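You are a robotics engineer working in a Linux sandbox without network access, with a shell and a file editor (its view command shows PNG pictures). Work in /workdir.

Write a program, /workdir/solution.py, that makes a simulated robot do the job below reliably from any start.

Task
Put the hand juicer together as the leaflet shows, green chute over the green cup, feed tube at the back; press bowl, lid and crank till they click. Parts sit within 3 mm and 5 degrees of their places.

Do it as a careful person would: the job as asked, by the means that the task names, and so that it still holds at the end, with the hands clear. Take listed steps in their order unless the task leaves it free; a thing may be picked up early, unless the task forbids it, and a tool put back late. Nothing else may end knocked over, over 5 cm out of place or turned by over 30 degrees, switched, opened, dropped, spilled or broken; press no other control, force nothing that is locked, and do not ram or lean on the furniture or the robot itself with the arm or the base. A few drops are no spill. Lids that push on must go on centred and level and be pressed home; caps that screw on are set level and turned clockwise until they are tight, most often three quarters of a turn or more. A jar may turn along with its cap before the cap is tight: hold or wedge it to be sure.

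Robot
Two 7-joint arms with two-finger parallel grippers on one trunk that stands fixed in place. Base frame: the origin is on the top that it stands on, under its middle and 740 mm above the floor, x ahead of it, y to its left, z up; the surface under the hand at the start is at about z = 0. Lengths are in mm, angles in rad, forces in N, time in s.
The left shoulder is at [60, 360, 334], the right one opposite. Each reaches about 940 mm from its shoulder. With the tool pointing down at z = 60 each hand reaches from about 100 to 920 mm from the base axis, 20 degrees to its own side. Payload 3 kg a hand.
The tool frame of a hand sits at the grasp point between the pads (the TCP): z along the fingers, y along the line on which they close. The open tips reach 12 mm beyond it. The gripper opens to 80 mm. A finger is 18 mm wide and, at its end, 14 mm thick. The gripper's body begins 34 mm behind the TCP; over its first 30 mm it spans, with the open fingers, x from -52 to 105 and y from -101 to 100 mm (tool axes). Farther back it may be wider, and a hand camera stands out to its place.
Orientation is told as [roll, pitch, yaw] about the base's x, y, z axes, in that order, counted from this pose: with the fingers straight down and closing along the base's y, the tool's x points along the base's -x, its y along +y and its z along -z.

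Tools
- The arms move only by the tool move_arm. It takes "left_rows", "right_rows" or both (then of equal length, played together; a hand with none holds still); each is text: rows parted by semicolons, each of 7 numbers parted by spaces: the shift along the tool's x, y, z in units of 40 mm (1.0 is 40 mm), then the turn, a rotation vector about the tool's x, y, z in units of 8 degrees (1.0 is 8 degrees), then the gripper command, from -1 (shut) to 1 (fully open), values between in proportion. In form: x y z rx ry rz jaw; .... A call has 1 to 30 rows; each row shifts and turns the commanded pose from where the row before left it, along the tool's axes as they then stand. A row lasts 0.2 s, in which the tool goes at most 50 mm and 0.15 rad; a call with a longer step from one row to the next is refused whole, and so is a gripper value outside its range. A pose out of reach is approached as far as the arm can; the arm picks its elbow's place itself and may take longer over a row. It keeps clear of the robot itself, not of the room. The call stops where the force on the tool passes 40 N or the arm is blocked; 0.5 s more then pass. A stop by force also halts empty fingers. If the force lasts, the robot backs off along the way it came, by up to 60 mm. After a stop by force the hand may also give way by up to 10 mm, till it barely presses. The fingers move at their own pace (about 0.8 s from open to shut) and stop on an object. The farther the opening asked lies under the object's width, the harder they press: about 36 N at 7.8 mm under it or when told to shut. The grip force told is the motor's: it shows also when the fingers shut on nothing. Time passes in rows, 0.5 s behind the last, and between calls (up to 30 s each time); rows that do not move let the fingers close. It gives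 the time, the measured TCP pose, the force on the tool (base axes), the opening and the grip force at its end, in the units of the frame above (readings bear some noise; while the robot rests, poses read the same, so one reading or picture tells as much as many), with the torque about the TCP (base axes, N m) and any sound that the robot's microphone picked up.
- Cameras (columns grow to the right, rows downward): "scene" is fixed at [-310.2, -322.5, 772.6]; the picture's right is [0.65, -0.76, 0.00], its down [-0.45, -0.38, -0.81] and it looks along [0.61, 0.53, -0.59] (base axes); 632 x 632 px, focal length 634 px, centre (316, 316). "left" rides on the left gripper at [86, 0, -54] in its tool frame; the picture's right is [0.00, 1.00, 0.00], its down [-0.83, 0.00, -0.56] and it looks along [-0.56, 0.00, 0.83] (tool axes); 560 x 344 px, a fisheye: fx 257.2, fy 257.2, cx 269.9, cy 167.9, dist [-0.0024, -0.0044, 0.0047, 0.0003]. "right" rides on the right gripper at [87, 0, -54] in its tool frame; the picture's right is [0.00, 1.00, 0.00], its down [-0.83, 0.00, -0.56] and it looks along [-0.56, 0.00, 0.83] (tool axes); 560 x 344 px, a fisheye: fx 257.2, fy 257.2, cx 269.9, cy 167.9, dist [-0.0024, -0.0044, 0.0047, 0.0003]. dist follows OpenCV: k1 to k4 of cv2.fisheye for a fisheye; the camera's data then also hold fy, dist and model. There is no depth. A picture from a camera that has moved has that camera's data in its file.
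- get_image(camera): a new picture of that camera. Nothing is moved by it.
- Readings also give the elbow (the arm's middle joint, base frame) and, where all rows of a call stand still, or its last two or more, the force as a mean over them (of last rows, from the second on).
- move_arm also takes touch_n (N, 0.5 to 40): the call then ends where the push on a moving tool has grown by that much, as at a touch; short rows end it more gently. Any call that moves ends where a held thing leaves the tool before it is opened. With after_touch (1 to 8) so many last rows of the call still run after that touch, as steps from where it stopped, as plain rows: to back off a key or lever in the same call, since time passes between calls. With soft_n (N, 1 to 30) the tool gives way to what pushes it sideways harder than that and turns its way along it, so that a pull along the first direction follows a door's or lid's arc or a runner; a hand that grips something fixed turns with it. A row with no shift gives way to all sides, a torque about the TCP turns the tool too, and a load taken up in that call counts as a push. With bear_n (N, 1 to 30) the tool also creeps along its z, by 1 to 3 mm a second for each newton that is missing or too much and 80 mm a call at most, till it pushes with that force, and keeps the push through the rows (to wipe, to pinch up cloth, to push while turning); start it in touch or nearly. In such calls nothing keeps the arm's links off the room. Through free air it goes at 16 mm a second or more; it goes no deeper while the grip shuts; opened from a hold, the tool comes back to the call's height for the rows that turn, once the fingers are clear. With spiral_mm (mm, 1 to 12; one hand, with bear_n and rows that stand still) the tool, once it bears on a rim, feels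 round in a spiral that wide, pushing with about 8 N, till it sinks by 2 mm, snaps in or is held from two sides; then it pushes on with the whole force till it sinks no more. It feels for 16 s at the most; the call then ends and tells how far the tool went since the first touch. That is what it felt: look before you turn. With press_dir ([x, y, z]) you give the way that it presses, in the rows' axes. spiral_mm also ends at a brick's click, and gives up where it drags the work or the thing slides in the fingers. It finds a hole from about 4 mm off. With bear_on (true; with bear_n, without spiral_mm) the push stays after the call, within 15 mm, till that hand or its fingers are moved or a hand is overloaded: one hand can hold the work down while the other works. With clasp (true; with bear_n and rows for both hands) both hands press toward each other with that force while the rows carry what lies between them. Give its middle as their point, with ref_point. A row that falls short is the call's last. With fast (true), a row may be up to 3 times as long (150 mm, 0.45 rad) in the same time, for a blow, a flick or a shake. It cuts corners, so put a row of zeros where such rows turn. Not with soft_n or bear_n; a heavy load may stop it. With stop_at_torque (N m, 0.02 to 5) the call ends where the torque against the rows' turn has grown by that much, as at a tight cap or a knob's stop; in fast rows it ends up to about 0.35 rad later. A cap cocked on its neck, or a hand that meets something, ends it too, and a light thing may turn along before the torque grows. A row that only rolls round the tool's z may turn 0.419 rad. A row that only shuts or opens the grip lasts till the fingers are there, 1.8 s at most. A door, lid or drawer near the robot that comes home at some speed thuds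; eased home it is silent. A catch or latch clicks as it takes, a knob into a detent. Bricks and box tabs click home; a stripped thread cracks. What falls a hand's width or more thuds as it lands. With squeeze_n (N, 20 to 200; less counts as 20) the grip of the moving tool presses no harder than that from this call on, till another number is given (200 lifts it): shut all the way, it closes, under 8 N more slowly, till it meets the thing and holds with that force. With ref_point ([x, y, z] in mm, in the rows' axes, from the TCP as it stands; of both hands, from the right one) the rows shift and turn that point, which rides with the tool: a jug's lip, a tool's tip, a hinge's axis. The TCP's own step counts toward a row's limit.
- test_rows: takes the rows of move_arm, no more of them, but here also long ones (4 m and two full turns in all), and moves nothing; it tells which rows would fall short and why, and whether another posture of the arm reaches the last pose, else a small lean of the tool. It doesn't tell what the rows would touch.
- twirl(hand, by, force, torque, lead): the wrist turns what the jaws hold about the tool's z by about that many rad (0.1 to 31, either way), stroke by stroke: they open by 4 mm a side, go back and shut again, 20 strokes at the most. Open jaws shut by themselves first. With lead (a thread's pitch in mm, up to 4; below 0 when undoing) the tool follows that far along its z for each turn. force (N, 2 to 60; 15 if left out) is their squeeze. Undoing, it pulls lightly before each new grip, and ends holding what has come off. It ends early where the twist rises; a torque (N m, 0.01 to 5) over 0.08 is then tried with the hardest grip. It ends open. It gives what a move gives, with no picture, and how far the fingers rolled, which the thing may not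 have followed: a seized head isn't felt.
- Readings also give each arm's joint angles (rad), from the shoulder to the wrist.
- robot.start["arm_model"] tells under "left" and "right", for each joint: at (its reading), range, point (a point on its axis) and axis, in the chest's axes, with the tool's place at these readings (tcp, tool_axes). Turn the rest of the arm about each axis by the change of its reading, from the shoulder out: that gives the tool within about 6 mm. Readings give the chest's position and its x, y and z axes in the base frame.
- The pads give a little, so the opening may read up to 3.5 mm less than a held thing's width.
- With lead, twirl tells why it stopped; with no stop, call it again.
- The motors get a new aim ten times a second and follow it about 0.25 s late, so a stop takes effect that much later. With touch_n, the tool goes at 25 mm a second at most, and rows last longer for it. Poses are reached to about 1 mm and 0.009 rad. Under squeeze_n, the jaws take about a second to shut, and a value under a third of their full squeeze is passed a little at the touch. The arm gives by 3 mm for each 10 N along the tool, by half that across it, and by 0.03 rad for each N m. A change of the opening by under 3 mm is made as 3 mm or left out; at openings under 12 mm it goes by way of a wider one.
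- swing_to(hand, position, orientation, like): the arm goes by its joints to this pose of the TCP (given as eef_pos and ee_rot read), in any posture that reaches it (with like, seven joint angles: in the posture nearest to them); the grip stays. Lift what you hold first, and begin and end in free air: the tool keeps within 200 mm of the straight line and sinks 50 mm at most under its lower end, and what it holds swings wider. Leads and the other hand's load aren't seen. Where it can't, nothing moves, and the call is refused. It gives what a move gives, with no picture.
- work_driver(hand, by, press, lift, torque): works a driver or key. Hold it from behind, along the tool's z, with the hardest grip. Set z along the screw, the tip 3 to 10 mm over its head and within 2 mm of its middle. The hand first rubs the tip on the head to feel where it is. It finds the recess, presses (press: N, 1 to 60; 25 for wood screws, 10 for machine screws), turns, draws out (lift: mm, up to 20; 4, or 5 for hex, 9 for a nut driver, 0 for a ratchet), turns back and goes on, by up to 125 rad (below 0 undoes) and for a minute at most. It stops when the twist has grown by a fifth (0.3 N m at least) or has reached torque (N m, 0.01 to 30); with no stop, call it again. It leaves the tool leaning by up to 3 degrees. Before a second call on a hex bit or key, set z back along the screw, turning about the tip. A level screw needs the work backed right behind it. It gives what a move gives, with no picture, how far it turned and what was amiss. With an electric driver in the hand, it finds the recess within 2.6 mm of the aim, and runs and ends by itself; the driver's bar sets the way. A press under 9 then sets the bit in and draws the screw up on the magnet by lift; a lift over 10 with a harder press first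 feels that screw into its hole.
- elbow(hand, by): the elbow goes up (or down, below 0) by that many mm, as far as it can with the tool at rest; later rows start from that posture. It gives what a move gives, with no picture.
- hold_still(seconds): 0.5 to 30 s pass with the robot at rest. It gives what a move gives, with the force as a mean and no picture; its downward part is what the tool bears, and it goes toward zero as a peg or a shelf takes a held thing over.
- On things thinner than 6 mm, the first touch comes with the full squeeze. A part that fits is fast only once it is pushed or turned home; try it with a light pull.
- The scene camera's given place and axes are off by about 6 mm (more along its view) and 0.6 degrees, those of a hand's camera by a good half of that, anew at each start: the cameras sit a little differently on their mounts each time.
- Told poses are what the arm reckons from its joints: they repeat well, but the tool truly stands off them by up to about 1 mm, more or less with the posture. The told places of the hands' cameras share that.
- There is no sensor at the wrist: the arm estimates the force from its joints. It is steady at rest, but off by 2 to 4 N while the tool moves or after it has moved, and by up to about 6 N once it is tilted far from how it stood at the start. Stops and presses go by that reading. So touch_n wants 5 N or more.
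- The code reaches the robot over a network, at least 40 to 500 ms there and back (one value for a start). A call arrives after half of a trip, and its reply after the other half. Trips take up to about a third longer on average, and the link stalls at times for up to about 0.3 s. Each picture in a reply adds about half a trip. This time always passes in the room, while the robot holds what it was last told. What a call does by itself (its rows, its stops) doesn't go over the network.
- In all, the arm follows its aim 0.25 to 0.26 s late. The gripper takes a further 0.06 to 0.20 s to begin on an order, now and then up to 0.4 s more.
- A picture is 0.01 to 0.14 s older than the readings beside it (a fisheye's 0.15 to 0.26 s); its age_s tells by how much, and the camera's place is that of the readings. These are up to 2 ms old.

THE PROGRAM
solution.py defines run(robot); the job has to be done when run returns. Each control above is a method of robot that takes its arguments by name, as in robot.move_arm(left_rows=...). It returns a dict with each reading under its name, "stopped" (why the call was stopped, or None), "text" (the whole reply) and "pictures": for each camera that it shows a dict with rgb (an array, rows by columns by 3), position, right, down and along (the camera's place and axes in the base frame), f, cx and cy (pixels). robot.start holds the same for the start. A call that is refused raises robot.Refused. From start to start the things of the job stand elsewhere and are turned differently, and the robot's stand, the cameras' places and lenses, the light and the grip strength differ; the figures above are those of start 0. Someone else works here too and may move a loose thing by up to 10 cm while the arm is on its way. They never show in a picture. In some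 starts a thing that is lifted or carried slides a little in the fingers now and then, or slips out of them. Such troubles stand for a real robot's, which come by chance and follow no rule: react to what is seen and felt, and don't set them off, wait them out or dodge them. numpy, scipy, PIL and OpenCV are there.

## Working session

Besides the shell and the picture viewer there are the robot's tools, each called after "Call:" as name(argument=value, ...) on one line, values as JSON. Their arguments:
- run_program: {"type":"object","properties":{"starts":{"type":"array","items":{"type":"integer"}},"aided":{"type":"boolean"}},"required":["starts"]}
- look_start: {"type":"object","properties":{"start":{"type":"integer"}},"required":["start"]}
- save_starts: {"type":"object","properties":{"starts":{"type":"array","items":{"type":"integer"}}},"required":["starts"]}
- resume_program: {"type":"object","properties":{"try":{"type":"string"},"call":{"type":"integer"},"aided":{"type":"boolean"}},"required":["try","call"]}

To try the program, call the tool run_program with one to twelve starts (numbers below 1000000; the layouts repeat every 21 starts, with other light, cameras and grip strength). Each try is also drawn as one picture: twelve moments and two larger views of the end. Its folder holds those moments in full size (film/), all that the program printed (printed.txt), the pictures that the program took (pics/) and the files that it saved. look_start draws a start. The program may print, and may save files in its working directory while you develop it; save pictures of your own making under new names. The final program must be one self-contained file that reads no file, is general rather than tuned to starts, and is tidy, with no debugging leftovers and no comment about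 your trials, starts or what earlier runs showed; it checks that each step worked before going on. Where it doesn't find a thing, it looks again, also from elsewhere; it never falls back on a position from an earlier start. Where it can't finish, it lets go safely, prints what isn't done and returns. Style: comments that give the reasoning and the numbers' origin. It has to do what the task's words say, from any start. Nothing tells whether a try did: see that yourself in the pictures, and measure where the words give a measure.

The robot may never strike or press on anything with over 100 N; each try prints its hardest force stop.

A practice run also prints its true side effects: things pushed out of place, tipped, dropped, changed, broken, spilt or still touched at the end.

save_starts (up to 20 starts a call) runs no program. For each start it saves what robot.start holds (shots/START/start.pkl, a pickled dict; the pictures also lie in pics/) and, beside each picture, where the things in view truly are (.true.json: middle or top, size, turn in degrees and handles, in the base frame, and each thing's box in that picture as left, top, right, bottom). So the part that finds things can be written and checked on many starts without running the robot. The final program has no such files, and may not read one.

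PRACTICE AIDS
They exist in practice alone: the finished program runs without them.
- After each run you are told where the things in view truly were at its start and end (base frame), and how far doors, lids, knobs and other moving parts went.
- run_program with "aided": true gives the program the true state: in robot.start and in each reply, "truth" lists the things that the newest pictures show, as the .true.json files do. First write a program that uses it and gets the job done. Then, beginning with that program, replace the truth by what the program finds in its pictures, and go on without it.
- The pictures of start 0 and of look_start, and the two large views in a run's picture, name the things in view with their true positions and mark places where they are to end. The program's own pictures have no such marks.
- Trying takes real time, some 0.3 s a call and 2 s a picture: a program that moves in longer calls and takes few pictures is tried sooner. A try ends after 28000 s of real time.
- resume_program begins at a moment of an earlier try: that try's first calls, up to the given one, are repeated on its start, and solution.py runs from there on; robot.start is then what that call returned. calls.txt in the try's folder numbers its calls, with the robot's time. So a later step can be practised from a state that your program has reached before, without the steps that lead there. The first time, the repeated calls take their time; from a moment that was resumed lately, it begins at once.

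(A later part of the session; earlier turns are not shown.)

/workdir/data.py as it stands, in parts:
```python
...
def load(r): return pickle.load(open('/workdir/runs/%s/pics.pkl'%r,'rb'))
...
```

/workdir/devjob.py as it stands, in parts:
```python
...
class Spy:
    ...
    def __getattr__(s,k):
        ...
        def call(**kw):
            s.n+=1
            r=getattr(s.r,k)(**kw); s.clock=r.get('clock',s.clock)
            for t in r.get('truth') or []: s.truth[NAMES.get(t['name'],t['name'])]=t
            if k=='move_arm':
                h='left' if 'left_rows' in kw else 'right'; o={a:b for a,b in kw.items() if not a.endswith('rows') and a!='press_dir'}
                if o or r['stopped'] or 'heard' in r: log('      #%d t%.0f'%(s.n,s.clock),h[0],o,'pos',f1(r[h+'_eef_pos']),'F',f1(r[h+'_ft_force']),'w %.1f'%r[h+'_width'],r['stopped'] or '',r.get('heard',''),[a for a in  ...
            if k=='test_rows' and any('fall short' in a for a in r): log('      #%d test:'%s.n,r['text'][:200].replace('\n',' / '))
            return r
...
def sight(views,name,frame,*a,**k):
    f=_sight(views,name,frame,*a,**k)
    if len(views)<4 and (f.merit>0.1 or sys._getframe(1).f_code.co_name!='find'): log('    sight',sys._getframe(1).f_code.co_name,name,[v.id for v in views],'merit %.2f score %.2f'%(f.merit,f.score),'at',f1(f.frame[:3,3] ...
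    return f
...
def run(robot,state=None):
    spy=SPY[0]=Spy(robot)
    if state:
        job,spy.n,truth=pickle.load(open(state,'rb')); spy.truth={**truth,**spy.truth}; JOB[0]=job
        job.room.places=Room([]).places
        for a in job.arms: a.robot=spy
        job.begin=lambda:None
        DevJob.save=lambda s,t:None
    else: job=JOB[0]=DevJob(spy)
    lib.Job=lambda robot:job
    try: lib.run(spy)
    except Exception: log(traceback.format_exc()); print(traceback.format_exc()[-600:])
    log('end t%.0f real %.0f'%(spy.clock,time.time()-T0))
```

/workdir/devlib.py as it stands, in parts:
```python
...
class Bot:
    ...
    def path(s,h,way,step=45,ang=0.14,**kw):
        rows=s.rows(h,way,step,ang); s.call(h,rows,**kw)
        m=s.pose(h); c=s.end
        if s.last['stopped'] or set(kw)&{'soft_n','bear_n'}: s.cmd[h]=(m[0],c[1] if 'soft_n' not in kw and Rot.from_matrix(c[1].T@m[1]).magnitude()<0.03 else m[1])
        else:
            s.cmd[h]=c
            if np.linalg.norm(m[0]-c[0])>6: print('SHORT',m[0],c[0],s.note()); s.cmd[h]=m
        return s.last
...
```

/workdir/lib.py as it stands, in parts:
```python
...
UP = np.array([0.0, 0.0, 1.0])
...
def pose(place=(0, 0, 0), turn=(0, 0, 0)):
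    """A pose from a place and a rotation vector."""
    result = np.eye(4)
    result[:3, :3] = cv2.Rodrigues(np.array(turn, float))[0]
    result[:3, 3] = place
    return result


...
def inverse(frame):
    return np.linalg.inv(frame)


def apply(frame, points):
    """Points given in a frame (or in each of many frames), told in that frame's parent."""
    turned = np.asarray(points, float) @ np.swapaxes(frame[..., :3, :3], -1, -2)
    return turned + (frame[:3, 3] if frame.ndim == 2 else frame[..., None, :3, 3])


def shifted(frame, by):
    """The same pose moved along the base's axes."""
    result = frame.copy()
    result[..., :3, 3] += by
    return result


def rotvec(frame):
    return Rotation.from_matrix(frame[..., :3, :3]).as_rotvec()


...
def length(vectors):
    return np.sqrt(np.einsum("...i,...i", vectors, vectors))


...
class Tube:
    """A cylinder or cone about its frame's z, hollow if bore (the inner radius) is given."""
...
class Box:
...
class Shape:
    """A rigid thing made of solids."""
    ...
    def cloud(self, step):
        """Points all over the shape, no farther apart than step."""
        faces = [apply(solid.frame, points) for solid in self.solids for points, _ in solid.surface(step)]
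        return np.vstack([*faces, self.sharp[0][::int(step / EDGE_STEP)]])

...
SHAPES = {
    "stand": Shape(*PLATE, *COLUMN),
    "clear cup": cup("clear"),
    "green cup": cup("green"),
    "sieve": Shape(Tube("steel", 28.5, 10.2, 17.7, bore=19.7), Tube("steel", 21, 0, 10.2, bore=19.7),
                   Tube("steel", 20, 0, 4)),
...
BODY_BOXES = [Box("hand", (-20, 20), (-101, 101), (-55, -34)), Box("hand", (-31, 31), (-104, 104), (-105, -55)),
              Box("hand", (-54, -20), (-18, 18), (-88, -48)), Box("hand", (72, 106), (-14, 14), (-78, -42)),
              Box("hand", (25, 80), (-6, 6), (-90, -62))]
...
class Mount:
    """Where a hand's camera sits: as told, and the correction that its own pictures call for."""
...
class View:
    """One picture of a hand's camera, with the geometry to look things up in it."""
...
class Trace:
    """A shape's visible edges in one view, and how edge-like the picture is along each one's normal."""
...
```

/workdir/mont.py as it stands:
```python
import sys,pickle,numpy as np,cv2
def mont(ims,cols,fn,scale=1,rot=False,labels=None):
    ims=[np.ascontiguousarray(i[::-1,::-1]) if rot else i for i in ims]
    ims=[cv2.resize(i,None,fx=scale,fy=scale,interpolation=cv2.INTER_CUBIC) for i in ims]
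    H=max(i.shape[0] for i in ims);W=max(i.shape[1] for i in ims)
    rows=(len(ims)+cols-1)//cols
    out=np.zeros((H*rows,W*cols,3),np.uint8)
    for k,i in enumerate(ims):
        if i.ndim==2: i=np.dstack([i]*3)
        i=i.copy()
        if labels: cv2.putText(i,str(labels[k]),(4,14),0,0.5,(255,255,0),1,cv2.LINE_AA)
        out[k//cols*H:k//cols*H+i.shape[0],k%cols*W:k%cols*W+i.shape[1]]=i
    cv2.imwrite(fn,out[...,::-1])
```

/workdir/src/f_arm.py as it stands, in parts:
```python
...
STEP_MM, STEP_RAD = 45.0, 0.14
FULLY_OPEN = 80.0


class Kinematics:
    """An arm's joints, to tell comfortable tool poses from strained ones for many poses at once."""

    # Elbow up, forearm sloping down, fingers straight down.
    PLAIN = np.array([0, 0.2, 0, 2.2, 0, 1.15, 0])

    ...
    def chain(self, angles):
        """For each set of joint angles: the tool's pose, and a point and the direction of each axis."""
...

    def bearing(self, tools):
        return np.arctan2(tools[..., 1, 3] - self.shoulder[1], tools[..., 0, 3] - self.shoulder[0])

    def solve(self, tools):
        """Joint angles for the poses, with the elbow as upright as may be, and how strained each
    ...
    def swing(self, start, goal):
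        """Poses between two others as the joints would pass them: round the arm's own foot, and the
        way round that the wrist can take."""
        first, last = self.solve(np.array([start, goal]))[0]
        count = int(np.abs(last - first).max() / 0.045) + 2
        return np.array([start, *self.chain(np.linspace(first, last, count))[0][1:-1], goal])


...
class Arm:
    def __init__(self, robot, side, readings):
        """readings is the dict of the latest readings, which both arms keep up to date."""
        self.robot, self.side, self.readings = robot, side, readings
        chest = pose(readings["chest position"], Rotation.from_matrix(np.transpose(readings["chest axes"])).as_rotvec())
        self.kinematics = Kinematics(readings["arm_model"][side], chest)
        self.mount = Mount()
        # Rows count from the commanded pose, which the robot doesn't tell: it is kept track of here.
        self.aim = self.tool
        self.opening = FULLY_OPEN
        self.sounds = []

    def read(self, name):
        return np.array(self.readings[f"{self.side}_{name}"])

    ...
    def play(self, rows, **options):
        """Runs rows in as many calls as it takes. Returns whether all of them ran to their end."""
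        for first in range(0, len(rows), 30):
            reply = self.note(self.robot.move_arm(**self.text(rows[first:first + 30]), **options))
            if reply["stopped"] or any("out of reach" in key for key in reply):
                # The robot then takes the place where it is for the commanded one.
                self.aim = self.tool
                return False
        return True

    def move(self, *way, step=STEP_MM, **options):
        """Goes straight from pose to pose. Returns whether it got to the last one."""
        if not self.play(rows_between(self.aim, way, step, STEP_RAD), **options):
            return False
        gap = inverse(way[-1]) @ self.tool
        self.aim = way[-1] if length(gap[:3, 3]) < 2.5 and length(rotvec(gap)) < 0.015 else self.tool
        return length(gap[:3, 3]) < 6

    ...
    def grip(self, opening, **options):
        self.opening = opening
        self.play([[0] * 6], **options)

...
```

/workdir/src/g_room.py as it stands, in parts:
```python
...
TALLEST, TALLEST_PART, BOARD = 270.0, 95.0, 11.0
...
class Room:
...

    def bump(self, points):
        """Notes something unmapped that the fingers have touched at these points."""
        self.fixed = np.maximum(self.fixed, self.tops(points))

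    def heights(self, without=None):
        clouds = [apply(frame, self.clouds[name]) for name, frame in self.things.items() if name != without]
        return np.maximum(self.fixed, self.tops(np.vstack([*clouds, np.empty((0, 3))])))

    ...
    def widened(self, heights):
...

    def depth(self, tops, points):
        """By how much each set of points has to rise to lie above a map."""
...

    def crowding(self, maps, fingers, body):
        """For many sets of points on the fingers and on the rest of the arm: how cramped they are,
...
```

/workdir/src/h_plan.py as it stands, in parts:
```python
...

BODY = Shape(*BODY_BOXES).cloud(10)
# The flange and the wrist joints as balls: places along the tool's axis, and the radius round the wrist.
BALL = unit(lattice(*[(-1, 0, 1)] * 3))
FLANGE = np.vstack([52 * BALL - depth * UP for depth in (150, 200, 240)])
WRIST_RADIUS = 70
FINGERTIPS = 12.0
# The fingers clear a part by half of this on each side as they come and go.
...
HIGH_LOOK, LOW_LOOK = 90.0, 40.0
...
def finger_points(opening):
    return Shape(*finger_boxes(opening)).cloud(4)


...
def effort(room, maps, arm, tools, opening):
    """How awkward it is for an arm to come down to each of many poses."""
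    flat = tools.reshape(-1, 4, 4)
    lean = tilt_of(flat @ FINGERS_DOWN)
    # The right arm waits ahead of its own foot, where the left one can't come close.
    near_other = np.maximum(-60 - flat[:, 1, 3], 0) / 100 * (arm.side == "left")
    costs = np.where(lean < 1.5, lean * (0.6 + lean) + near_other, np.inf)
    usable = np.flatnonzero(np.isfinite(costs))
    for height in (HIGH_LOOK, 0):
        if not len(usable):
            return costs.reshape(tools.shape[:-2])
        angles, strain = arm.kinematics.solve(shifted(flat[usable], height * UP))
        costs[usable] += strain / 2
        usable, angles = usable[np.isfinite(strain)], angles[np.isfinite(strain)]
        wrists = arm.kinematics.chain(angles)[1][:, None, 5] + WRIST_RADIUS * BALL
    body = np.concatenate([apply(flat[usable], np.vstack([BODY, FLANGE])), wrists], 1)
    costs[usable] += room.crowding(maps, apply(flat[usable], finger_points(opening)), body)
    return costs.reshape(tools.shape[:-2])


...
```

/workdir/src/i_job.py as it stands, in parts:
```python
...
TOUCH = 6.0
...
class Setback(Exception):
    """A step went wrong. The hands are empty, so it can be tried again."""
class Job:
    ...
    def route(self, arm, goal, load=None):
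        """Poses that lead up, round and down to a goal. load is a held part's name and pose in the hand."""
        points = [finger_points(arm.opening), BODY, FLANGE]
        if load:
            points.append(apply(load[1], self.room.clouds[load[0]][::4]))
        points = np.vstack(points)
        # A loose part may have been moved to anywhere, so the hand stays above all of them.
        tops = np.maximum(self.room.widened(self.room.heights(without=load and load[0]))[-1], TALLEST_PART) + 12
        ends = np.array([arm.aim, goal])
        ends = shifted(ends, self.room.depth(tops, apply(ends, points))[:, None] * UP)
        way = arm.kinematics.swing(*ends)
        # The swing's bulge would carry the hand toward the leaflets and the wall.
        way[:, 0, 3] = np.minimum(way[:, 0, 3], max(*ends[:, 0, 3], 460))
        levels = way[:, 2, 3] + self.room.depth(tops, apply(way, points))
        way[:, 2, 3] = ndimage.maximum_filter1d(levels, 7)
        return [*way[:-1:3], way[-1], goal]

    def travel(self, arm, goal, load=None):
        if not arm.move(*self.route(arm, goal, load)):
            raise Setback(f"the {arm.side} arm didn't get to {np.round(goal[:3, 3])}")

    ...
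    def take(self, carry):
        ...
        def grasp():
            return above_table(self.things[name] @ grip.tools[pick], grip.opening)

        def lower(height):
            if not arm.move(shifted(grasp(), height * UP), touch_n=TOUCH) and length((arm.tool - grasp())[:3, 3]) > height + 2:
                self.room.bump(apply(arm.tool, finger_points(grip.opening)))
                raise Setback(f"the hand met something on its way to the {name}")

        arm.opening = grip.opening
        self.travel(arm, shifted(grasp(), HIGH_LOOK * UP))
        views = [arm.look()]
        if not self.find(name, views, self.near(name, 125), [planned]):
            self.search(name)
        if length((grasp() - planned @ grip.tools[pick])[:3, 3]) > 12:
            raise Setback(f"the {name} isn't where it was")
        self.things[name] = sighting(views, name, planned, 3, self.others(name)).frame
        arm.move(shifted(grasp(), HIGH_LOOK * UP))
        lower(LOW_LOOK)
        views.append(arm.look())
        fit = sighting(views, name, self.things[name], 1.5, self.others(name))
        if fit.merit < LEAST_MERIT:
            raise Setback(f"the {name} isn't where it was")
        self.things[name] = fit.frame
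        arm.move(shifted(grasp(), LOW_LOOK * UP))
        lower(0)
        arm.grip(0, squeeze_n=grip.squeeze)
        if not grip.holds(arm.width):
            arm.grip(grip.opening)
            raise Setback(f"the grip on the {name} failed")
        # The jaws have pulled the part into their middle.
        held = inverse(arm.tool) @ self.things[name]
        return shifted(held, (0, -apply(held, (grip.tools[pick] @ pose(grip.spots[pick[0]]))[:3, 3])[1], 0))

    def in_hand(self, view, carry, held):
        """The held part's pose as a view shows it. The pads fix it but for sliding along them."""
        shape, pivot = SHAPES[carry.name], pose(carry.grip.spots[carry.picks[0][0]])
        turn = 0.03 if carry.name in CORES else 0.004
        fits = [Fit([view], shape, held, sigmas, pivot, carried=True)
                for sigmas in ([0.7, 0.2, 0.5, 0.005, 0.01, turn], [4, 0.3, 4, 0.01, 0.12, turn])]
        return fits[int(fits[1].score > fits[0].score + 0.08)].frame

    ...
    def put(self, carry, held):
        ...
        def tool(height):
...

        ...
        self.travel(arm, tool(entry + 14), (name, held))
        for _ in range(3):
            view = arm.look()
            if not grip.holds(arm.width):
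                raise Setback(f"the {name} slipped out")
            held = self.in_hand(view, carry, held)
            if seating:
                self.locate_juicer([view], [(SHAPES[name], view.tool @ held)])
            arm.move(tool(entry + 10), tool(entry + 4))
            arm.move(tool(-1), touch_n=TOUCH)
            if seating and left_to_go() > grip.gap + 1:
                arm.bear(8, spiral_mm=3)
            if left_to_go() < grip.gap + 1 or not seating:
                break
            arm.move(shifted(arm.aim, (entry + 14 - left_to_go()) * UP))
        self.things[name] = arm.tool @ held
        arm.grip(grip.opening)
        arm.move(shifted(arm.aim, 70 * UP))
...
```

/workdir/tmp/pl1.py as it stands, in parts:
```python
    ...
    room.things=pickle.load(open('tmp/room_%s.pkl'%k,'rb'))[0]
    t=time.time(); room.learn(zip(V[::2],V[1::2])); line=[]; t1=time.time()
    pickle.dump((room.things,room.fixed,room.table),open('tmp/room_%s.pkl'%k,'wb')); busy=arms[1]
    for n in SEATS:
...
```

View /workdir/runs/015_start5/film/08_242s.png

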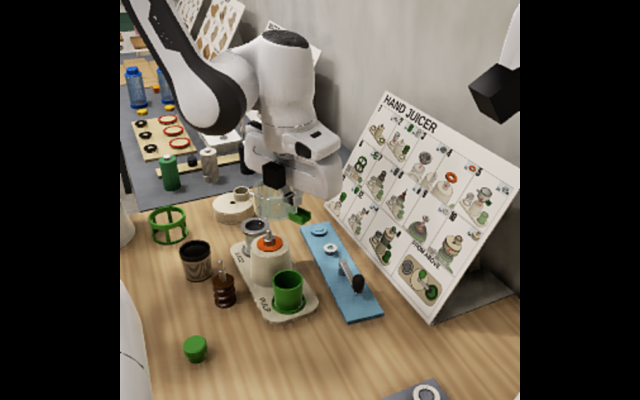

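```bash
cd /workdir; cat > ed.py <<'E'
def sub(f,a,b):
    f='/workdir/'+f; t=open(f).read(); assert t.count(a)==1,(f,a,t.count(a)); open(f,'w').write(t.replace(a,b))
def cut(f,a,b,new=''):
    f='/workdir/'+f; t=open(f).read(); assert t.count(a)==1,(f,a,t.count(a)); i=t.index(a); j=t.index(b,i) if b else len(t); open(f,'w').write(t[:i]+new+t[j:])
E
python3 - <<'E'
from ed import *
f='src/h_plan.py'
cut(f,'BODY = Shape(*BODY_BOXES)','FINGERTIPS = 12','')
sub(f,'''        usable, angles = usable[np.isfinite(strain)], angles[np.isfinite(strain)]
        wrists = arm.kinematics.chain(angles)[1][:, None, 5] + WRIST_RADIUS * BALL
    body = np.concatenate([apply(flat[usable], np.vstack([BODY, FLANGE])), wrists], 1)
    costs[usable] += room.crowding(maps, apply(flat[usable], finger_points(opening)), body)
''','''        usable, angles = usable[np.isfinite(strain)], angles[np.isfinite(strain)]
    costs[usable] += room.crowding(maps, apply(flat[usable], finger_points(opening)), arm.kinematics.hull(angles))
    for snag in arm.snags:
        apart = np.hypot(length((flat - snag)[:, :3, 3]) / 40, length(rotvec(inverse(snag) @ flat)) / 0.5)
        costs += 3 * np.exp(-apart ** 2)
''')
f='src/f_arm.py'
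sub(f,'''FULLY_OPEN = 80.0
''','''FULLY_OPEN = 80.0
# The gripper's body and the last joint, in the tool's frame. The points lie too close for the auger's pin to pass.
BODY = np.float32(Shape(*BODY_BOXES, Tube("hand", 48, -290, -105)).cloud(11))
# The forearm, in a frame at the wrist with x toward the elbow. Along z, the wrist's axis, it
# stands far out toward the robot's middle.
FOREARM = np.float32(Shape(Tube("hand", 53, -56, 130), Box("hand", (0, 150), (-45, 45), (45, 125)),
                           Tube("hand", 60, 110, 250, frame=pose(turn=(0, np.pi / 2, 0)))).cloud(13))
''')
sub(f,'''    def bearing(self''','''    def hull(self, angles):
        """For each set of joint angles: points on the arm from the fingers' roots to near the elbow."""
        tools, points, axes = self.chain(angles)
        # The left arm is the right one's mirror image.
        mirror = np.sign(self.shoulder[1])
        x, z = mirror * axes[:, 4], -mirror * axes[:, 5]
        forearms = FOREARM @ np.float32(np.stack([x, np.cross(z, x), z], 1)) + np.float32(points[:, None, 5])
        return np.hstack([np.float32(apply(tools, BODY)), forearms])

    def bearing(self''')
sub(f,'''        self.sounds = []
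''','''        self.sounds = []
        # Poses at which something went wrong, so that they and their like are shunned.
        self.snags = []
''')
sub(f,'''any("out of reach" in key for key in reply)''','''any("out of reach" in key or "leant on" in key for key in reply)''')
f='src/g_room.py'
cut(f,'    def bump(','    def heights(')
f='src/i_job.py'
cut(f,'        points = [finger_points(arm.opening), BODY, FLANGE]','    def travel(','''        carried = finger_points(arm.opening)
        if load:
            carried = np.vstack([carried, apply(load[1], self.room.clouds[load[0]][::4])])
        # A loose part may have been moved to anywhere, so the hand stays above all of them.
        tops = np.maximum(self.room.widened(self.room.heights(without=load and load[0]))[-1], TALLEST_PART) + 12

        def rise(tools):
            hull = arm.kinematics.hull(arm.kinematics.solve(tools)[0])
            return self.room.depth(tops, np.hstack([apply(tools, carried), hull]))

        ends = np.array([arm.aim, goal])
        way = arm.kinematics.swing(*shifted(ends, rise(ends)[:, None] * UP))
        # The swing's bulge would carry the hand toward the leaflets and the wall.
        way[:, 0, 3] = np.minimum(way[:, 0, 3], max(*ends[:, 0, 3], 460))
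        way[:, 2, 3] = ndimage.maximum_filter1d(way[:, 2, 3] + rise(way), 7)
        return [*way[:-1:3], way[-1], goal]

''')
sub(f,'''            raise Setback(f"the {arm.side} arm didn't get to''','''            arm.snags.append(goal)
            raise Setback(f"the {arm.side} arm didn't get to''')
cut(f,'        def lower(height):','        arm.opening = grip.opening','''        def lower(start, end):
            arm.move(shifted(grasp(), start * UP), shifted(grasp(), end * UP), touch_n=TOUCH)
            if length((arm.tool - grasp())[:3, 3] - end * UP) > 2.5:
                arm.snags.append(grasp())
                raise Setback(f"the hand didn't get down to the {name}")

''')
sub(f,'''        arm.move(shifted(grasp(), HIGH_LOOK * UP))
        lower(LOW_LOOK)''','''        lower(HIGH_LOOK, LOW_LOOK)''')
sub(f,'''        arm.move(shifted(grasp(), LOW_LOOK * UP))
        lower(0)''','''        lower(LOW_LOOK, 0)''')
sub(f,'''            arm.grip(grip.opening)
            raise Setback(f"the grip''','''            arm.grip(grip.opening)
            arm.snags.append(grasp())
            raise Setback(f"the grip''')
sub(f,"([0.7, 0.2, 0.5, 0.005, 0.01, turn], [4, 0.3, 4, 0.01, 0.12, turn])","([0.7, 0.3, 0.5, 0.001, 0.01, turn], [4, 0.3, 4, 0.001, 0.12, turn])")
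sub(f,'''            arm.move(tool(entry + 10), tool(entry + 4))
            arm.move(tool(-1), touch_n=TOUCH)''','''            arm.move(tool(entry + 12), tool(-1), touch_n=TOUCH)''')
sub('devjob.py',"        for a in job.arms: a.robot=spy\n        job.begin","        for a in job.arms:\n            a.robot=spy; a.readings.update(robot.start); a.aim=a.tool; a.snags=getattr(a,'snags',[])\n        job.begin")
sub('devjob.py',"if 'reach' in a or","if 'reach' in a or 'leant' in a or")
sub('devjob.py',"if o or r['stopped'] or 'heard' in r:","if o or r['stopped'] or 'heard' in r or any('leant' in a or 'of reach' in a for a in r):")
sub('devjob.py',"r['stopped'] or '',r.get('heard','')","(r['stopped'] or '').replace('the force on the tool changed by as much as was asked','TOUCH').split('; the comm')[0][:150],r.get('heard','')")
sub('devjob.py',"if len(views)<4 and (f.merit>0.1 or sys._getframe(1).f_code.co_name!='find'):","if len(views)<4 and sys._getframe(1).f_code.co_name!='find':")
E
sed -i 's/room.learn(zip(V\[::2\],V\[1::2\]))/room.learn(V)/; s/room.table/room.bare/' tmp/pl1.py
./par.sh tmp/pl1.py 0,1,2,3,4,6 9,10,12,13,14,17 | sed -e 's/| P[^|]*//g; s/clear .* | ring/ring/' 
cat > solution.py <<'E'
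import sys; sys.path.insert(0,'/workdir')
import devjob
def run(robot): devjob.run(robot,'/workdir/runs/015_start5/state_washer.pkl')
E
```

```text
0 5+8s ring R 2.6 t0.3/0.3 | bowl L 2.3 t0.0/0.0 | cage R 3.2 t0.6/0.6 | strain R 2.0 t0.3/0.3 | auger R 1.2 t0.0/0.0 | washer R 2.7 t0.3/0.3 | lid L 2.5 t0.3/0.3 | pusher R 2.2 t0.0/0.0 | crank NONE [(0, 0), (0, 18), (0, 4), (0, 0), (0, 0), (0, 0), (0, 35), (0, 23), (0, 0), (0, 0)] 
1 4+8s ring R 1.7 t0.0/0.0 | bowl R 1.2 t0.0/0.0 | cage R 2.0 t0.3/0.3 | strain R 1.5 t0.0/0.0 | auger R 1.0 t0.0/0.0 | washer R 1.8 t0.0/0.0 | lid NONE [(1, 34), (0, 94)] | pusher R 2.5 t0.3/0.3 | crank NONE [(0, 0), (9, 13), (0, 16), (0, 0), (0, 0), (0, 0), (6, 35), (0, 21), (0, 0), (0, 0)] 
2 4+9s ring R 1.7 t0.0/0.0 | bowl R 1.3 t0.0/0.0 | cage R 1.4 t0.0/0.0 | strain R 2.3 t0.3/0.3 | auger R 2.6 t0.5/0.6 | washer L 2.4 t0.0/0.0 | lid R 1.5 t0.0/0.0 | pusher R 1.6 t0.0/0.0 | crank NONE [(0, 0), (1, 39), (3, 14), (0, 0), (0, 0), (0, 0), (5, 40), (3, 23), (0, 0), (0, 0)] 
3 4+9s ring R 1.7 t0.0/0.0 | bowl R 1.3 t0.0/0.0 | cage R 2.8 t0.5/0.6 | strain R 2.6 t0.6/0.5 | auger R 2.5 t0.6/0.5 | washer R 1.8 t0.0/0.0 | lid R 1.1 t0.0/0.0 | pusher R 1.5 t0.0/0.0 | crank NONE [(0, 0), (4, 38), (0, 8), (0, 0), (0, 0), (0, 0), (0, 40), (1, 20), (0, 0), (0, 0)] 
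4 4+9s ring R 1.7 t0.0/0.0 | bowl R 1.3 t0.0/0.0 | cage R 1.5 t0.0/0.0 | strain R 2.4 t0.3/0.3 | auger L 4.7 t0.8/0.8 | washer L 2.8 t0.3/0.3 | lid R 1.5 t0.0/0.0 | pusher R 1.5 t0.0/0.0 | crank R1 4.6 t0.4/1.2 
6 4+6s ring R 4.6 t0.8/0.8 | bowl L 4.8 t0.5/0.5 | cage L 3.7 t0.8/0.8 | strain L 3.8 t0.8/0.8 | auger R 2.3 t0.3/0.3 | washer R 2.9 t0.3/0.3 | lid L 4.3 t0.3/0.3 | pusher R 3.3 t0.3/0.3 | crank R1 1.3 t0.2/0.1 
9 4+9s ring L 2.0 t0.0/0.0 | bowl R 1.6 t0.0/0.0 | cage R 1.5 t0.0/0.0 | strain R 1.6 t0.0/0.0 | auger R 2.6 t0.5/0.6 | washer NONE [(0, 174), (0, 187)] | lid R 2.5 t0.3/0.3 | pusher R 1.5 t0.0/0.0 | crank NONE [(0, 0), (0, 35), (0, 10), (1, 0), (0, 0), (0, 0), (0, 35), (0, 19), (1, 0), (0, 0)] 
10 4+7s ring R 1.7 t0.0/0.0 | bowl L 3.3 t0.5/0.5 | cage L 5.6 t1.0/1.0 | strain R 2.4 t0.3/0.3 | auger R 1.0 t0.0/0.0 | washer R 1.7 t0.0/0.0 | lid L 3.5 t0.5/0.5 | pusher R 1.9 t0.0/0.0 | crank R1 1.1 t0.1/0.0 
12 4+9s ring R 1.7 t0.0/0.0 | bowl R 1.2 t0.0/0.0 | cage R 1.5 t0.0/0.0 | strain R 1.5 t0.0/0.0 | auger L 2.9 t0.3/0.3 | washer L 2.2 t0.0/0.0 | lid R 1.5 t0.0/0.0 | pusher R 1.6 t0.0/0.0 | crank NONE [(0, 0), (4, 30), (13, 7), (0, 0), (2, 0), (0, 0), (4, 33), (13, 22), (0, 0), (2, 0)] 
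13 4+8s ring R 1.7 t0.0/0.0 | bowl R 1.3 t0.0/0.0 | cage R 1.6 t0.0/0.0 | strain R 1.6 t0.0/0.0 | auger R 1.3 t0.0/0.0 | washer R 1.8 t0.0/0.0 | lid R 1.2 t0.0/0.0 | pusher R 4.4 t0.5/0.5 | crank NONE [(0, 0), (1, 15), (0, 13), (0, 0), (0, 0), (0, 0), (1, 28), (0, 19), (0, 0), (0, 0)] 
14 4+9s ring R 2.6 t0.3/0.3 | bowl R 1.3 t0.0/0.0 | cage R 1.4 t0.0/0.0 | strain R 2.7 t0.5/0.6 | auger R 1.7 t0.3/0.3 | washer L 2.6 t0.0/0.0 | lid R 2.4 t0.3/0.3 | pusher R 1.8 t0.0/0.0 | crank R1 4.6 t0.5/1.4 
17 4+9s ring R 2.1 t0.0/0.0 | bowl L 1.9 t0.0/0.0 | cage R 3.2 t0.5/0.5 | strain R 1.9 t0.0/0.0 | auger R 1.6 t0.3/0.3 | washer R 1.8 t0.0/0.0 | lid R 1.1 t0.0/0.0 | pusher R 1.6 t0.0/0.0 | crank R1 3.6 t0.7/0.9 
```

Call:
resume_program(try="015_start5", call=247, aided=true)

```text
start 5: the program ran to its end; ended at 644 s after 135 calls; force stops 0; side effects: none; picture: runs/017_start5/film.png
truly, at the start (base frame, mm): juicer stand middle [351.0, 78.0, 58.0], turned -89.0 degrees; clear juice cup middle [361.0, -99.0, 26.0], turned -80.0 degrees; green pulp cup middle [452.0, -195.0, 26.0], turned -135.0 degrees; pip sieve middle [168.0, 39.0, 9.0], turned -98.0 degrees; orange sealing ring middle [491.0, 167.0, 20.0], turned -97.0 degrees; green wiper cage middle [199.0, 304.0, 26.0], turned 136.0 degrees; steel strainer middle [225.0, 150.0, 31.0], turned 167.0 degrees; brown auger middle [253.0, 54.0, 48.0], turned 156.0 degrees; white thrust washer middle [483.0, 92.0, 20.0], turned -97.0 degrees; green pusher middle [176.0, -52.0, 16.0], turned -105.0 degrees; juicing bowl middle [509.0, 394.0, 23.0], turned 80.0 degrees; juicer lid middle [348.0, 327.0, 26.0], turned -68.0 degrees; crank middle [470.0, -18.0, 39.0], turned -97.0 degrees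; leaflet middle [647.0, 57.0, 133.0], turned -89.0 degrees; large white ring middle [458.0, -278.0, 20.0], turned -90.0 degrees; blue draining board middle [478.0, 53.0, 14.0], turned -97.0 degrees
truly, at the end (base frame, mm): juicer stand middle [351.0, 78.0, 58.0], turned -89.0 degrees; clear juice cup middle [350.0, 162.0, 38.0], turned -50.0 degrees; green pulp cup middle [352.0, -8.0, 38.0], turned -87.0 degrees; pip sieve middle [350.0, 163.0, 63.0], turned -97.0 degrees; green wiper cage middle [350.0, 77.0, 116.0], turned -124.0 degrees; steel strainer middle [351.0, 78.0, 121.0], turned -103.0 degrees; brown auger middle [351.0, 77.0, 146.0], turned -79.0 degrees; white thrust washer middle [351.0, 78.0, 150.0], turned 43.0 degrees; green pusher middle [378.0, 77.0, 176.0], turned -149.0 degrees; juicing bowl middle [351.0, 76.0, 109.0], turned -89.0 degrees; juicer lid middle [351.0, 78.0, 152.0], turned -89.0 degrees; crank middle [352.0, 37.0, 205.0], turned -88.0 degrees; blue draining board middle [478.0, 52.0, 14.0], turned -97.0 degrees; leaflet middle [647.0, 57.0, 133.0], turned -89.0 degrees; red valve middle [325.0, -278.0, 41.0], turned -90.0 degrees; small white ring middle [393.0, -278.0, 20.0], turned -90.0 degrees
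Trying again, as the right arm didn't get to [ 458. -400.  460.].
Trying again, as the hand didn't get down to the washer.
Trying again, as the crank doesn't sit in its place.
Trying again, as the crank doesn't sit in its place.
Trying again, as the crank doesn't sit in its place.
Trying again, as the crank isn't where it was.
).assemble(name,*a)
                                                                                                           ~~~~~~~~~~~~~~~~^^^^^^^^^
  File "/workdir/lib.py", line 1548, in assemble
    self.bring(name)
    ~~~~~~~~~~^^^^^^
  File "/workdir/lib.py", line 1542, in bring
    self.set_aside(min(loose, key=lambda other: length(apply(self.things[other], SHAPES[other].points) - start.frame[:3, 3]).min()))
                   ~~~^^^^^^^^^^^^^^^^^^^^^^^^^^^^^^^^^^^^^^^^^^^^^^^^^^^^^^^^^^^^^^^^^^^^^^^^^^^^^^^^^^^^^^^^^^^^^^^^^^^^^^^^^^^^^
ValueError: min() iterable argument is empty
```

```bash
cd /workdir; cut -c1-230 runs/017_start5/log.txt
```

```text
== washer call 235 t0 real 2
      #236 t404 r {} pos 457.0 -398.1 458.7 F 2.3 -0.6 0.0 w 23.6   ['the right forearm leant on something, up to 32 N']
  !! the right arm didn't get to [ 458. -400.  460.]
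  plan washer left grip 0 cost 3.5 lean 0.30 0.30 to 351 80 147
    sight take washer [0] merit 0.59 score 0.79 at 484.8 90.1 17.1 step 1.2 -1.8 -2.0 err 1.8 -1.9 -0.8
      #244 t421 l {'touch_n': 6.0} pos 485.1 91.7 67.8 F -0.2 -0.7 -0.9 w 43.7   []
    sight take washer [0, 1] merit 0.53 score 0.77 at 484.7 90.2 18.1 step -0.1 0.0 1.0 err 1.7 -1.8 0.3
      #247 t424 l {'touch_n': 6.0} pos 484.8 92.9 29.7 F -0.7 2.0 0.2 w 43.7   []
  !! the hand didn't get down to the washer
  plan washer left grip 0 cost 6.1 lean 0.30 0.30 to 351 80 147
    sight take washer [2] merit 0.63 score 0.80 at 484.6 90.2 17.1 step -0.1 -0.0 -1.0 err 1.6 -1.8 -0.7
      #253 t432 l {'touch_n': 6.0} pos 485.0 91.8 68.0 F -0.7 -1.1 -1.4 w 43.7   []
    sight take washer [2, 3] merit 0.60 score 0.77 at 484.5 90.2 17.8 step -0.1 0.1 0.6 err 1.5 -1.8 -0.1
      #256 t436 l {'touch_n': 6.0} pos 484.7 91.7 29.3 F 1.0 0.9 -0.7 w 43.7   []
      #257 t437 l {'squeeze_n': 200} pos 484.6 91.8 29.1 F 1.0 0.8 -0.6 w 25.2   []
    fit in_hand [4] score 0.21 seen 75 step 0.1 0.4 0.3 / 0.0 0.1 0.0
    fit in_hand [4] score 0.68 seen 77 step -2.6 0.6 -0.6 / -0.0 -1.6 0.0
    held err 3.2 -1.7 -2.2 stand err 0.3 2.2 -0.9 y-0.3
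    fit locate_juicer [4] score 0.62 seen 1220 step 2.6 0.2 0.3 / -0.3 0.0 -0.0
      #262 t449 l {'touch_n': 6.0} pos 348.0 79.3 166.7 F 0.7 0.4 0.7 w 25.2 stopped in row 3 (left hand): TOUCH  []
    fit locate_juicer [5] score 0.64 seen 1217 step -0.1 -0.2 0.1 / -0.1 0.0 -0.0
    fit check [5] score 0.79 seen 56 step 0.2 -0.4 1.7 / -0.1 0.4 -0.0
    TRUE miss 0.0 0.0 -0.2  stand err 0.3 -0.3 -0.5 y-0.3
== lid call 266 t452 real 53
  plan lid right grip 0 cost 1.5 lean 0.00 0.00 to 352 77 127
    sight take lid [6] merit 0.58 score 0.76 at 347.0 326.4 0.7 step -1.3 0.1 -1.2 err -1.0 -0.6 0.4 y0.6
      #274 t475 r {'touch_n': 6.0} pos 373.0 336.3 89.4 F 0.5 -0.2 -0.2 w 52.5   []
    sight take lid [6, 7] merit 0.61 score 0.76 at 347.2 326.5 0.5 step 0.1 0.1 -0.2 err -0.8 -0.5 0.2 y0.4
      #277 t479 r {'touch_n': 6.0} pos 373.0 337.2 49.9 F 0.7 0.0 -0.7 w 52.5   []
      #278 t480 r {'squeeze_n': 200} pos 373.0 337.0 49.9 F 0.5 -0.1 -1.0 w 36.4   []
    fit in_hand [8] score 0.65 seen 337 step -0.3 -0.1 -0.3 / 0.0 0.1 0.2
    fit in_hand [8] score 0.65 seen 337 step -0.3 -0.1 -0.3 / 0.0 0.1 0.2
    held err -1.0 0.4 1.0 y-0.3 stand err 0.3 -0.3 -0.5 y-0.3
    fit locate_juicer [8] score 0.68 seen 535 step -0.3 -1.4 -0.0 / -0.0 -0.1 -0.1
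      #282 t488 r {'touch_n': 6.0} pos 378.6 78.3 177.4 F 1.2 -0.9 1.6 w 36.4 stopped in row 3 (right hand): TOUCH  []
    fit locate_juicer [9] score 0.65 seen 511 step 0.4 0.0 -0.1 / 0.1 -0.0 0.1
    fit check [9] score 0.67 seen 295 step -0.2 -0.5 1.2 / -0.0 -0.0 0.1
    TRUE miss 1.0 -0.0 0.3 y-0.0 stand err -1.1 -0.5 -0.7 y-0.4
  plan lid right grip press cost 1.9 lean 0.00 0.00 to 350 78 129
      #290 t499 r {'touch_n': 26} pos 350.6 79.1 170.4 F 1.0 0.8 0.8 w 50.3 stopped in row 18 (right hand): TOUCH snap []
== pusher call 291 t500 real 92
  plan pusher right grip 0 cost 2.3 lean 0.30 0.30 to 377 78 161
    sight take pusher [10] merit 0.53 score 0.70 at 176.4 -51.7 0.0 step -0.1 0.5 0.0 err 0.4 0.3 0.8
      #297 t509 r {'touch_n': 6.0} pos 175.5 -53.0 73.7 F 1.1 -1.0 -0.4 w 50.3   []
    sight take pusher [10, 11] merit 0.53 score 0.67 at 176.4 -51.6 -0.3 step -0.1 0.1 -0.3 err 0.4 0.4 0.4
      #300 t512 r {'touch_n': 6.0} pos 174.9 -52.4 33.4 F -0.8 0.3 -0.7 w 50.3   []
      #301 t514 r {'squeeze_n': 200} pos 175.4 -52.6 33.1 F 0.7 0.4 -0.4 w 34.9   []
    fit in_hand [12] score 0.75 seen 133 step 0.1 -0.2 -0.2 / 0.0 0.9 0.0
    fit in_hand [12] score 0.75 seen 129 step 0.2 -0.2 -0.3 / 0.0 1.3 0.0
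    held err -0.1 0.1 1.0 stand err -1.1 -0.5 -0.7 y-0.4
    fit locate_juicer [12] score 0.63 seen 607 step -0.3 0.2 -1.0 / -0.0 0.0 0.0
      #305 t522 r {'touch_n': 6.0} pos 376.7 77.7 193.6 F -0.4 0.5 1.0 w 34.9 stopped in row 2 (right hand): TOUCH  []
    fit locate_juicer [13] score 0.62 seen 533 step 0.1 0.0 -0.0 / -0.0 0.0 -0.0
    fit check [13] score 0.63 seen 100 step -0.0 -0.1 0.3 / 0.3 -0.0 0.0
    TRUE miss 1.5 -0.3 -2.8  stand err -0.9 -0.2 -1.7 y-0.4
== crank call 309 t525 real 117
  plan crank right grip 1 cost 1.2 lean 0.09 0.00 to 351 78 171
    sight take crank [14] merit 0.43 score 0.59 at 475.8 24.2 11.5 step -0.6 0.4 -2.1 err 1.0 2.4 4.0 y1.8
      #315 t534 r {'touch_n': 6.0} pos 466.7 -55.7 98.8 F 1.5 -0.5 0.2 w 37.7   []
    sight take crank [14, 15] merit 0.47 score 0.62 at 475.2 24.2 11.4 step -0.4 0.1 0.2 err 0.3 2.4 3.9 y0.5
      #318 t538 r {'touch_n': 6.0} pos 466.2 -55.8 59.9 F 0.1 1.1 -0.2 w 37.7   []
      #319 t540 r {'squeeze_n': 200} pos 465.6 -55.3 60.0 F -1.5 2.6 0.2 w 20.9   []
    fit in_hand [16] score 0.57 seen 208 step -0.7 -0.2 -0.3 / 0.0 -0.1 -0.2
    fit in_hand [16] score 0.56 seen 208 step -0.8 -0.2 -0.2 / 0.0 -0.1 -0.2
    held err -0.4 0.2 1.2 y-0.0 stand err -0.9 -0.2 -1.7 y-0.4
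    fit locate_juicer [16] score 0.64 seen 758 step -0.1 0.7 0.1 / 0.2 0.1 0.1
      #323 t546 r {'touch_n': 6.0} pos 352.0 1.6 229.2 F 0.1 -0.2 0.9 w 20.9 stopped in row 2 (right hand): TOUCH  []
    fit locate_juicer [17] score 0.66 seen 672 step 0.0 -0.2 -0.0 / 0.1 -0.0 -0.0
    fit check [17] score 0.59 seen 187 step 0.1 0.3 4.9 / 0.2 0.6 -0.7
  !! the crank doesn't sit in its place
    TRUE miss 0.9 -0.0 1.0 y-1.0 stand err -0.4 -0.1 -1.5 y-0.3
  plan crank right grip 1 cost 1.1 lean 0.01 0.00 to 350 77 171
    sight take crank [18] merit 0.40 score 0.62 at 351.8 79.0 175.5 step 1.5 1.8 -0.3 err 0.8 1.9 2.0 y0.2
      #333 t563 r {'touch_n': 6.0} pos 352.2 1.0 268.8 F 0.3 0.1 0.6 w 37.9   []
    sight take crank [18, 19] merit 0.45 score 0.62 at 351.3 79.2 176.0 step -0.1 -0.1 0.3 err 0.3 2.1 2.5 y0.1
      #336 t566 r {'touch_n': 6.0} pos 352.6 0.5 229.8 F 0.6 0.6 0.7 w 37.9   []
      #337 t568 r {'squeeze_n': 200} pos 352.5 0.4 229.8 F 0.6 0.6 0.7 w 20.9   []
    fit in_hand [20] score 0.56 seen 207 step 0.6 -0.3 0.1 / 0.0 -0.2 -0.1
    fit in_hand [20] score 0.56 seen 204 step 0.1 0.2 -0.8 / -0.0 3.1 -0.7
    held err 1.0 2.7 1.2 y-0.3 stand err -0.4 -0.1 -1.5 y-0.3
    fit locate_juicer [20] score 0.63 seen 818 step -3.3 0.3 -0.7 / -0.2 0.2 -0.1
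      #341 t573 r {'touch_n': 6.0} pos 352.7 2.1 230.4 F 0.1 -1.1 -0.8 w 20.9 stopped in row 2 (right hand): TOUCH  []
      #342 t587 r {'bear_n': 8, 'spiral_mm': 3} pos 354.5 -2.4 228.3 F 0.4 -0.2 4.8 w 20.9 stopped in row 5 (right hand): it sank and bears again, or is held from two sides  []
    fit locate_juicer [21] score 0.65 seen 716 step -0.1 0.1 0.1 / -0.0 0.1 0.0
    fit check [21] score 0.61 seen 181 step 0.7 -0.3 4.9 / 0.3 1.0 1.2
  !! the crank doesn't sit in its place
    TRUE miss 1.9 -0.4 1.0 y1.0 stand err -0.1 3.3 -2.2 y-0.5
  plan crank right grip 1 cost 1.1 lean 0.03 0.01 to 351 80 170
    sight take crank [22] merit 0.47 score 0.63 at 350.0 76.9 176.0 step -1.0 -2.0 1.3 err -0.6 0.8 2.5 y-0.4
      #352 t603 r {'touch_n': 6.0} pos 352.9 -0.7 269.3 F 2.2 0.7 -0.8 w 37.9   []
    sight take crank [22, 23] merit 0.51 score 0.64 at 350.3 77.0 176.0 step 0.0 0.2 -0.0 err -0.3 0.9 2.5 y-0.4
      #355 t607 r {'touch_n': 6.0} pos 352.5 -1.1 229.7 F 1.7 -1.0 -0.1 w 37.9   []
      #356 t608 r {'squeeze_n': 200} pos 352.6 -1.0 229.7 F 1.9 0.3 -0.3 w 21.1   []
    fit in_hand [24] score 0.52 seen 209 step 0.2 -0.0 -0.4 / -0.0 -0.2 0.7
    fit in_hand [24] score 0.52 seen 209 step 0.7 -0.1 -0.7 / -0.0 -1.0 0.6
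    held err -0.0 0.7 2.8 y-1.1 stand err -0.1 3.3 -2.2 y-0.5
    fit locate_juicer [24] score 0.64 seen 770 step 3.4 -0.1 0.7 / 0.2 -0.2 0.1
      #360 t614 r {'touch_n': 6.0} pos 353.3 0.5 230.2 F -0.1 -0.5 0.6 w 21.1 stopped in row 2 (right hand): TOUCH  []
      #361 t631 r {'bear_n': 8, 'spiral_mm': 3} pos 352.8 0.8 227.4 F 0.5 -6.5 7.1 w 21.1   []
    fit locate_juicer [25] score 0.66 seen 686 step 0.2 -0.1 -0.1 / 0.0 -0.1 -0.0
    fit check [25] score 0.62 seen 191 step 0.1 0.5 5.3 / 0.2 0.5 0.6
  !! the crank doesn't sit in its place
    TRUE miss 0.9 -0.4 1.0 y1.0 stand err -0.2 -0.3 -1.6 y-0.3
  plan crank right grip 1 cost 1.1 lean 0.01 0.00 to 350 77 171
  !! the crank isn't where it was
  no plan
Traceback (most recent call last):
  File "/workdir/devjob.py", line 94, in run
    try: lib.run(spy)
         ~~~~~~~^^^^^
  File "/workdir/lib.py", line 1568, in run
    job.work()
    ~~~~~~~~^^
  File "/workdir/lib.py", line 1558, in work
    self.assemble(name)
    ~~~~~~~~~~~~~^^^^^^
  File "/workdir/devjob.py", line 66, in assemble
    log('== %s call %d t%.0f real %.0f'%(name,SPY[0].n,SPY[0].clock,time.time()-T0)); s.save(name); return super().assemble(name,*a)
                                                                                                           ~~~~~~~~~~~~~~~~^^^^^^^^^
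  File "/workdir/lib.py", line 1548, in assemble
    self.bring(name)
    ~~~~~~~~~~^^^^^^
  File "/workdir/lib.py", line 1542, in bring
    self.set_aside(min(loose, key=lambda other: length(apply(self.things[other], SHAPES[other].points) - start.frame[:3, 3]).min()))
                   ~~~^^^^^^^^^^^^^^^^^^^^^^^^^^^^^^^^^^^^^^^^^^^^^^^^^^^^^^^^^^^^^^^^^^^^^^^^^^^^^^^^^^^^^^^^^^^^^^^^^^^^^^^^^^^^^
ValueError: min() iterable argument is empty

end t644 real 276
```

```bash
cd /workdir; cat > ov.py <<'E'
"""ov.py run ids [names] : overlay of the things as known at the NEXT view"""
import sys,pickle,glob,os
sys.path.insert(0,'/workdir')
from lib import *
from mont import mont
def rundir(r): return glob.glob('/workdir/runs/%03d_*'%int(r))[0]
def view(r,i):
    d=pickle.load(open(rundir(r)+'/v%03d.pkl'%i,'rb')); m=Mount(); m.fix=d['fix']; m.told=d['told']
    v=View(d['picture'],m,d['width']); v.id=i; v.things=d['things']; v.truth=d['truth']; v.side=d['side']; return v
def draw(v,items,k=1.5,every=3):
    im=cv2.resize(v.rgb,None,fx=k,fy=k,interpolation=cv2.INTER_CUBIC)
    for s,f in items:
        for q in Trace(v,s,f,1,[o for o in items if o[1] is not f]).pixels[::every]: cv2.circle(im,tuple(((q+0.5)*k).astype(int)),0,(255,0,0))
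    return im
if __name__=='__main__':
    r=sys.argv[1]; ids=list(map(int,sys.argv[2].split(','))); k=float(sys.argv[3]) if len(sys.argv)>3 else 1.2; ims=[]
    for i in ids:
        v=view(r,i); th=view(r,i+1).things if os.path.exists(rundir(r)+'/v%03d.pkl'%(i+1)) else v.things
        ims.append(draw(v,[(SHAPES[n],f) for n,f in th.items()],k))
    mont(ims,2 if k>1 else 3,'/workdir/tmp/o.png',1,labels=list(map(str,ids)))
E
python3 ov.py 17 3,4,16,26
```

```text
(no output)
```

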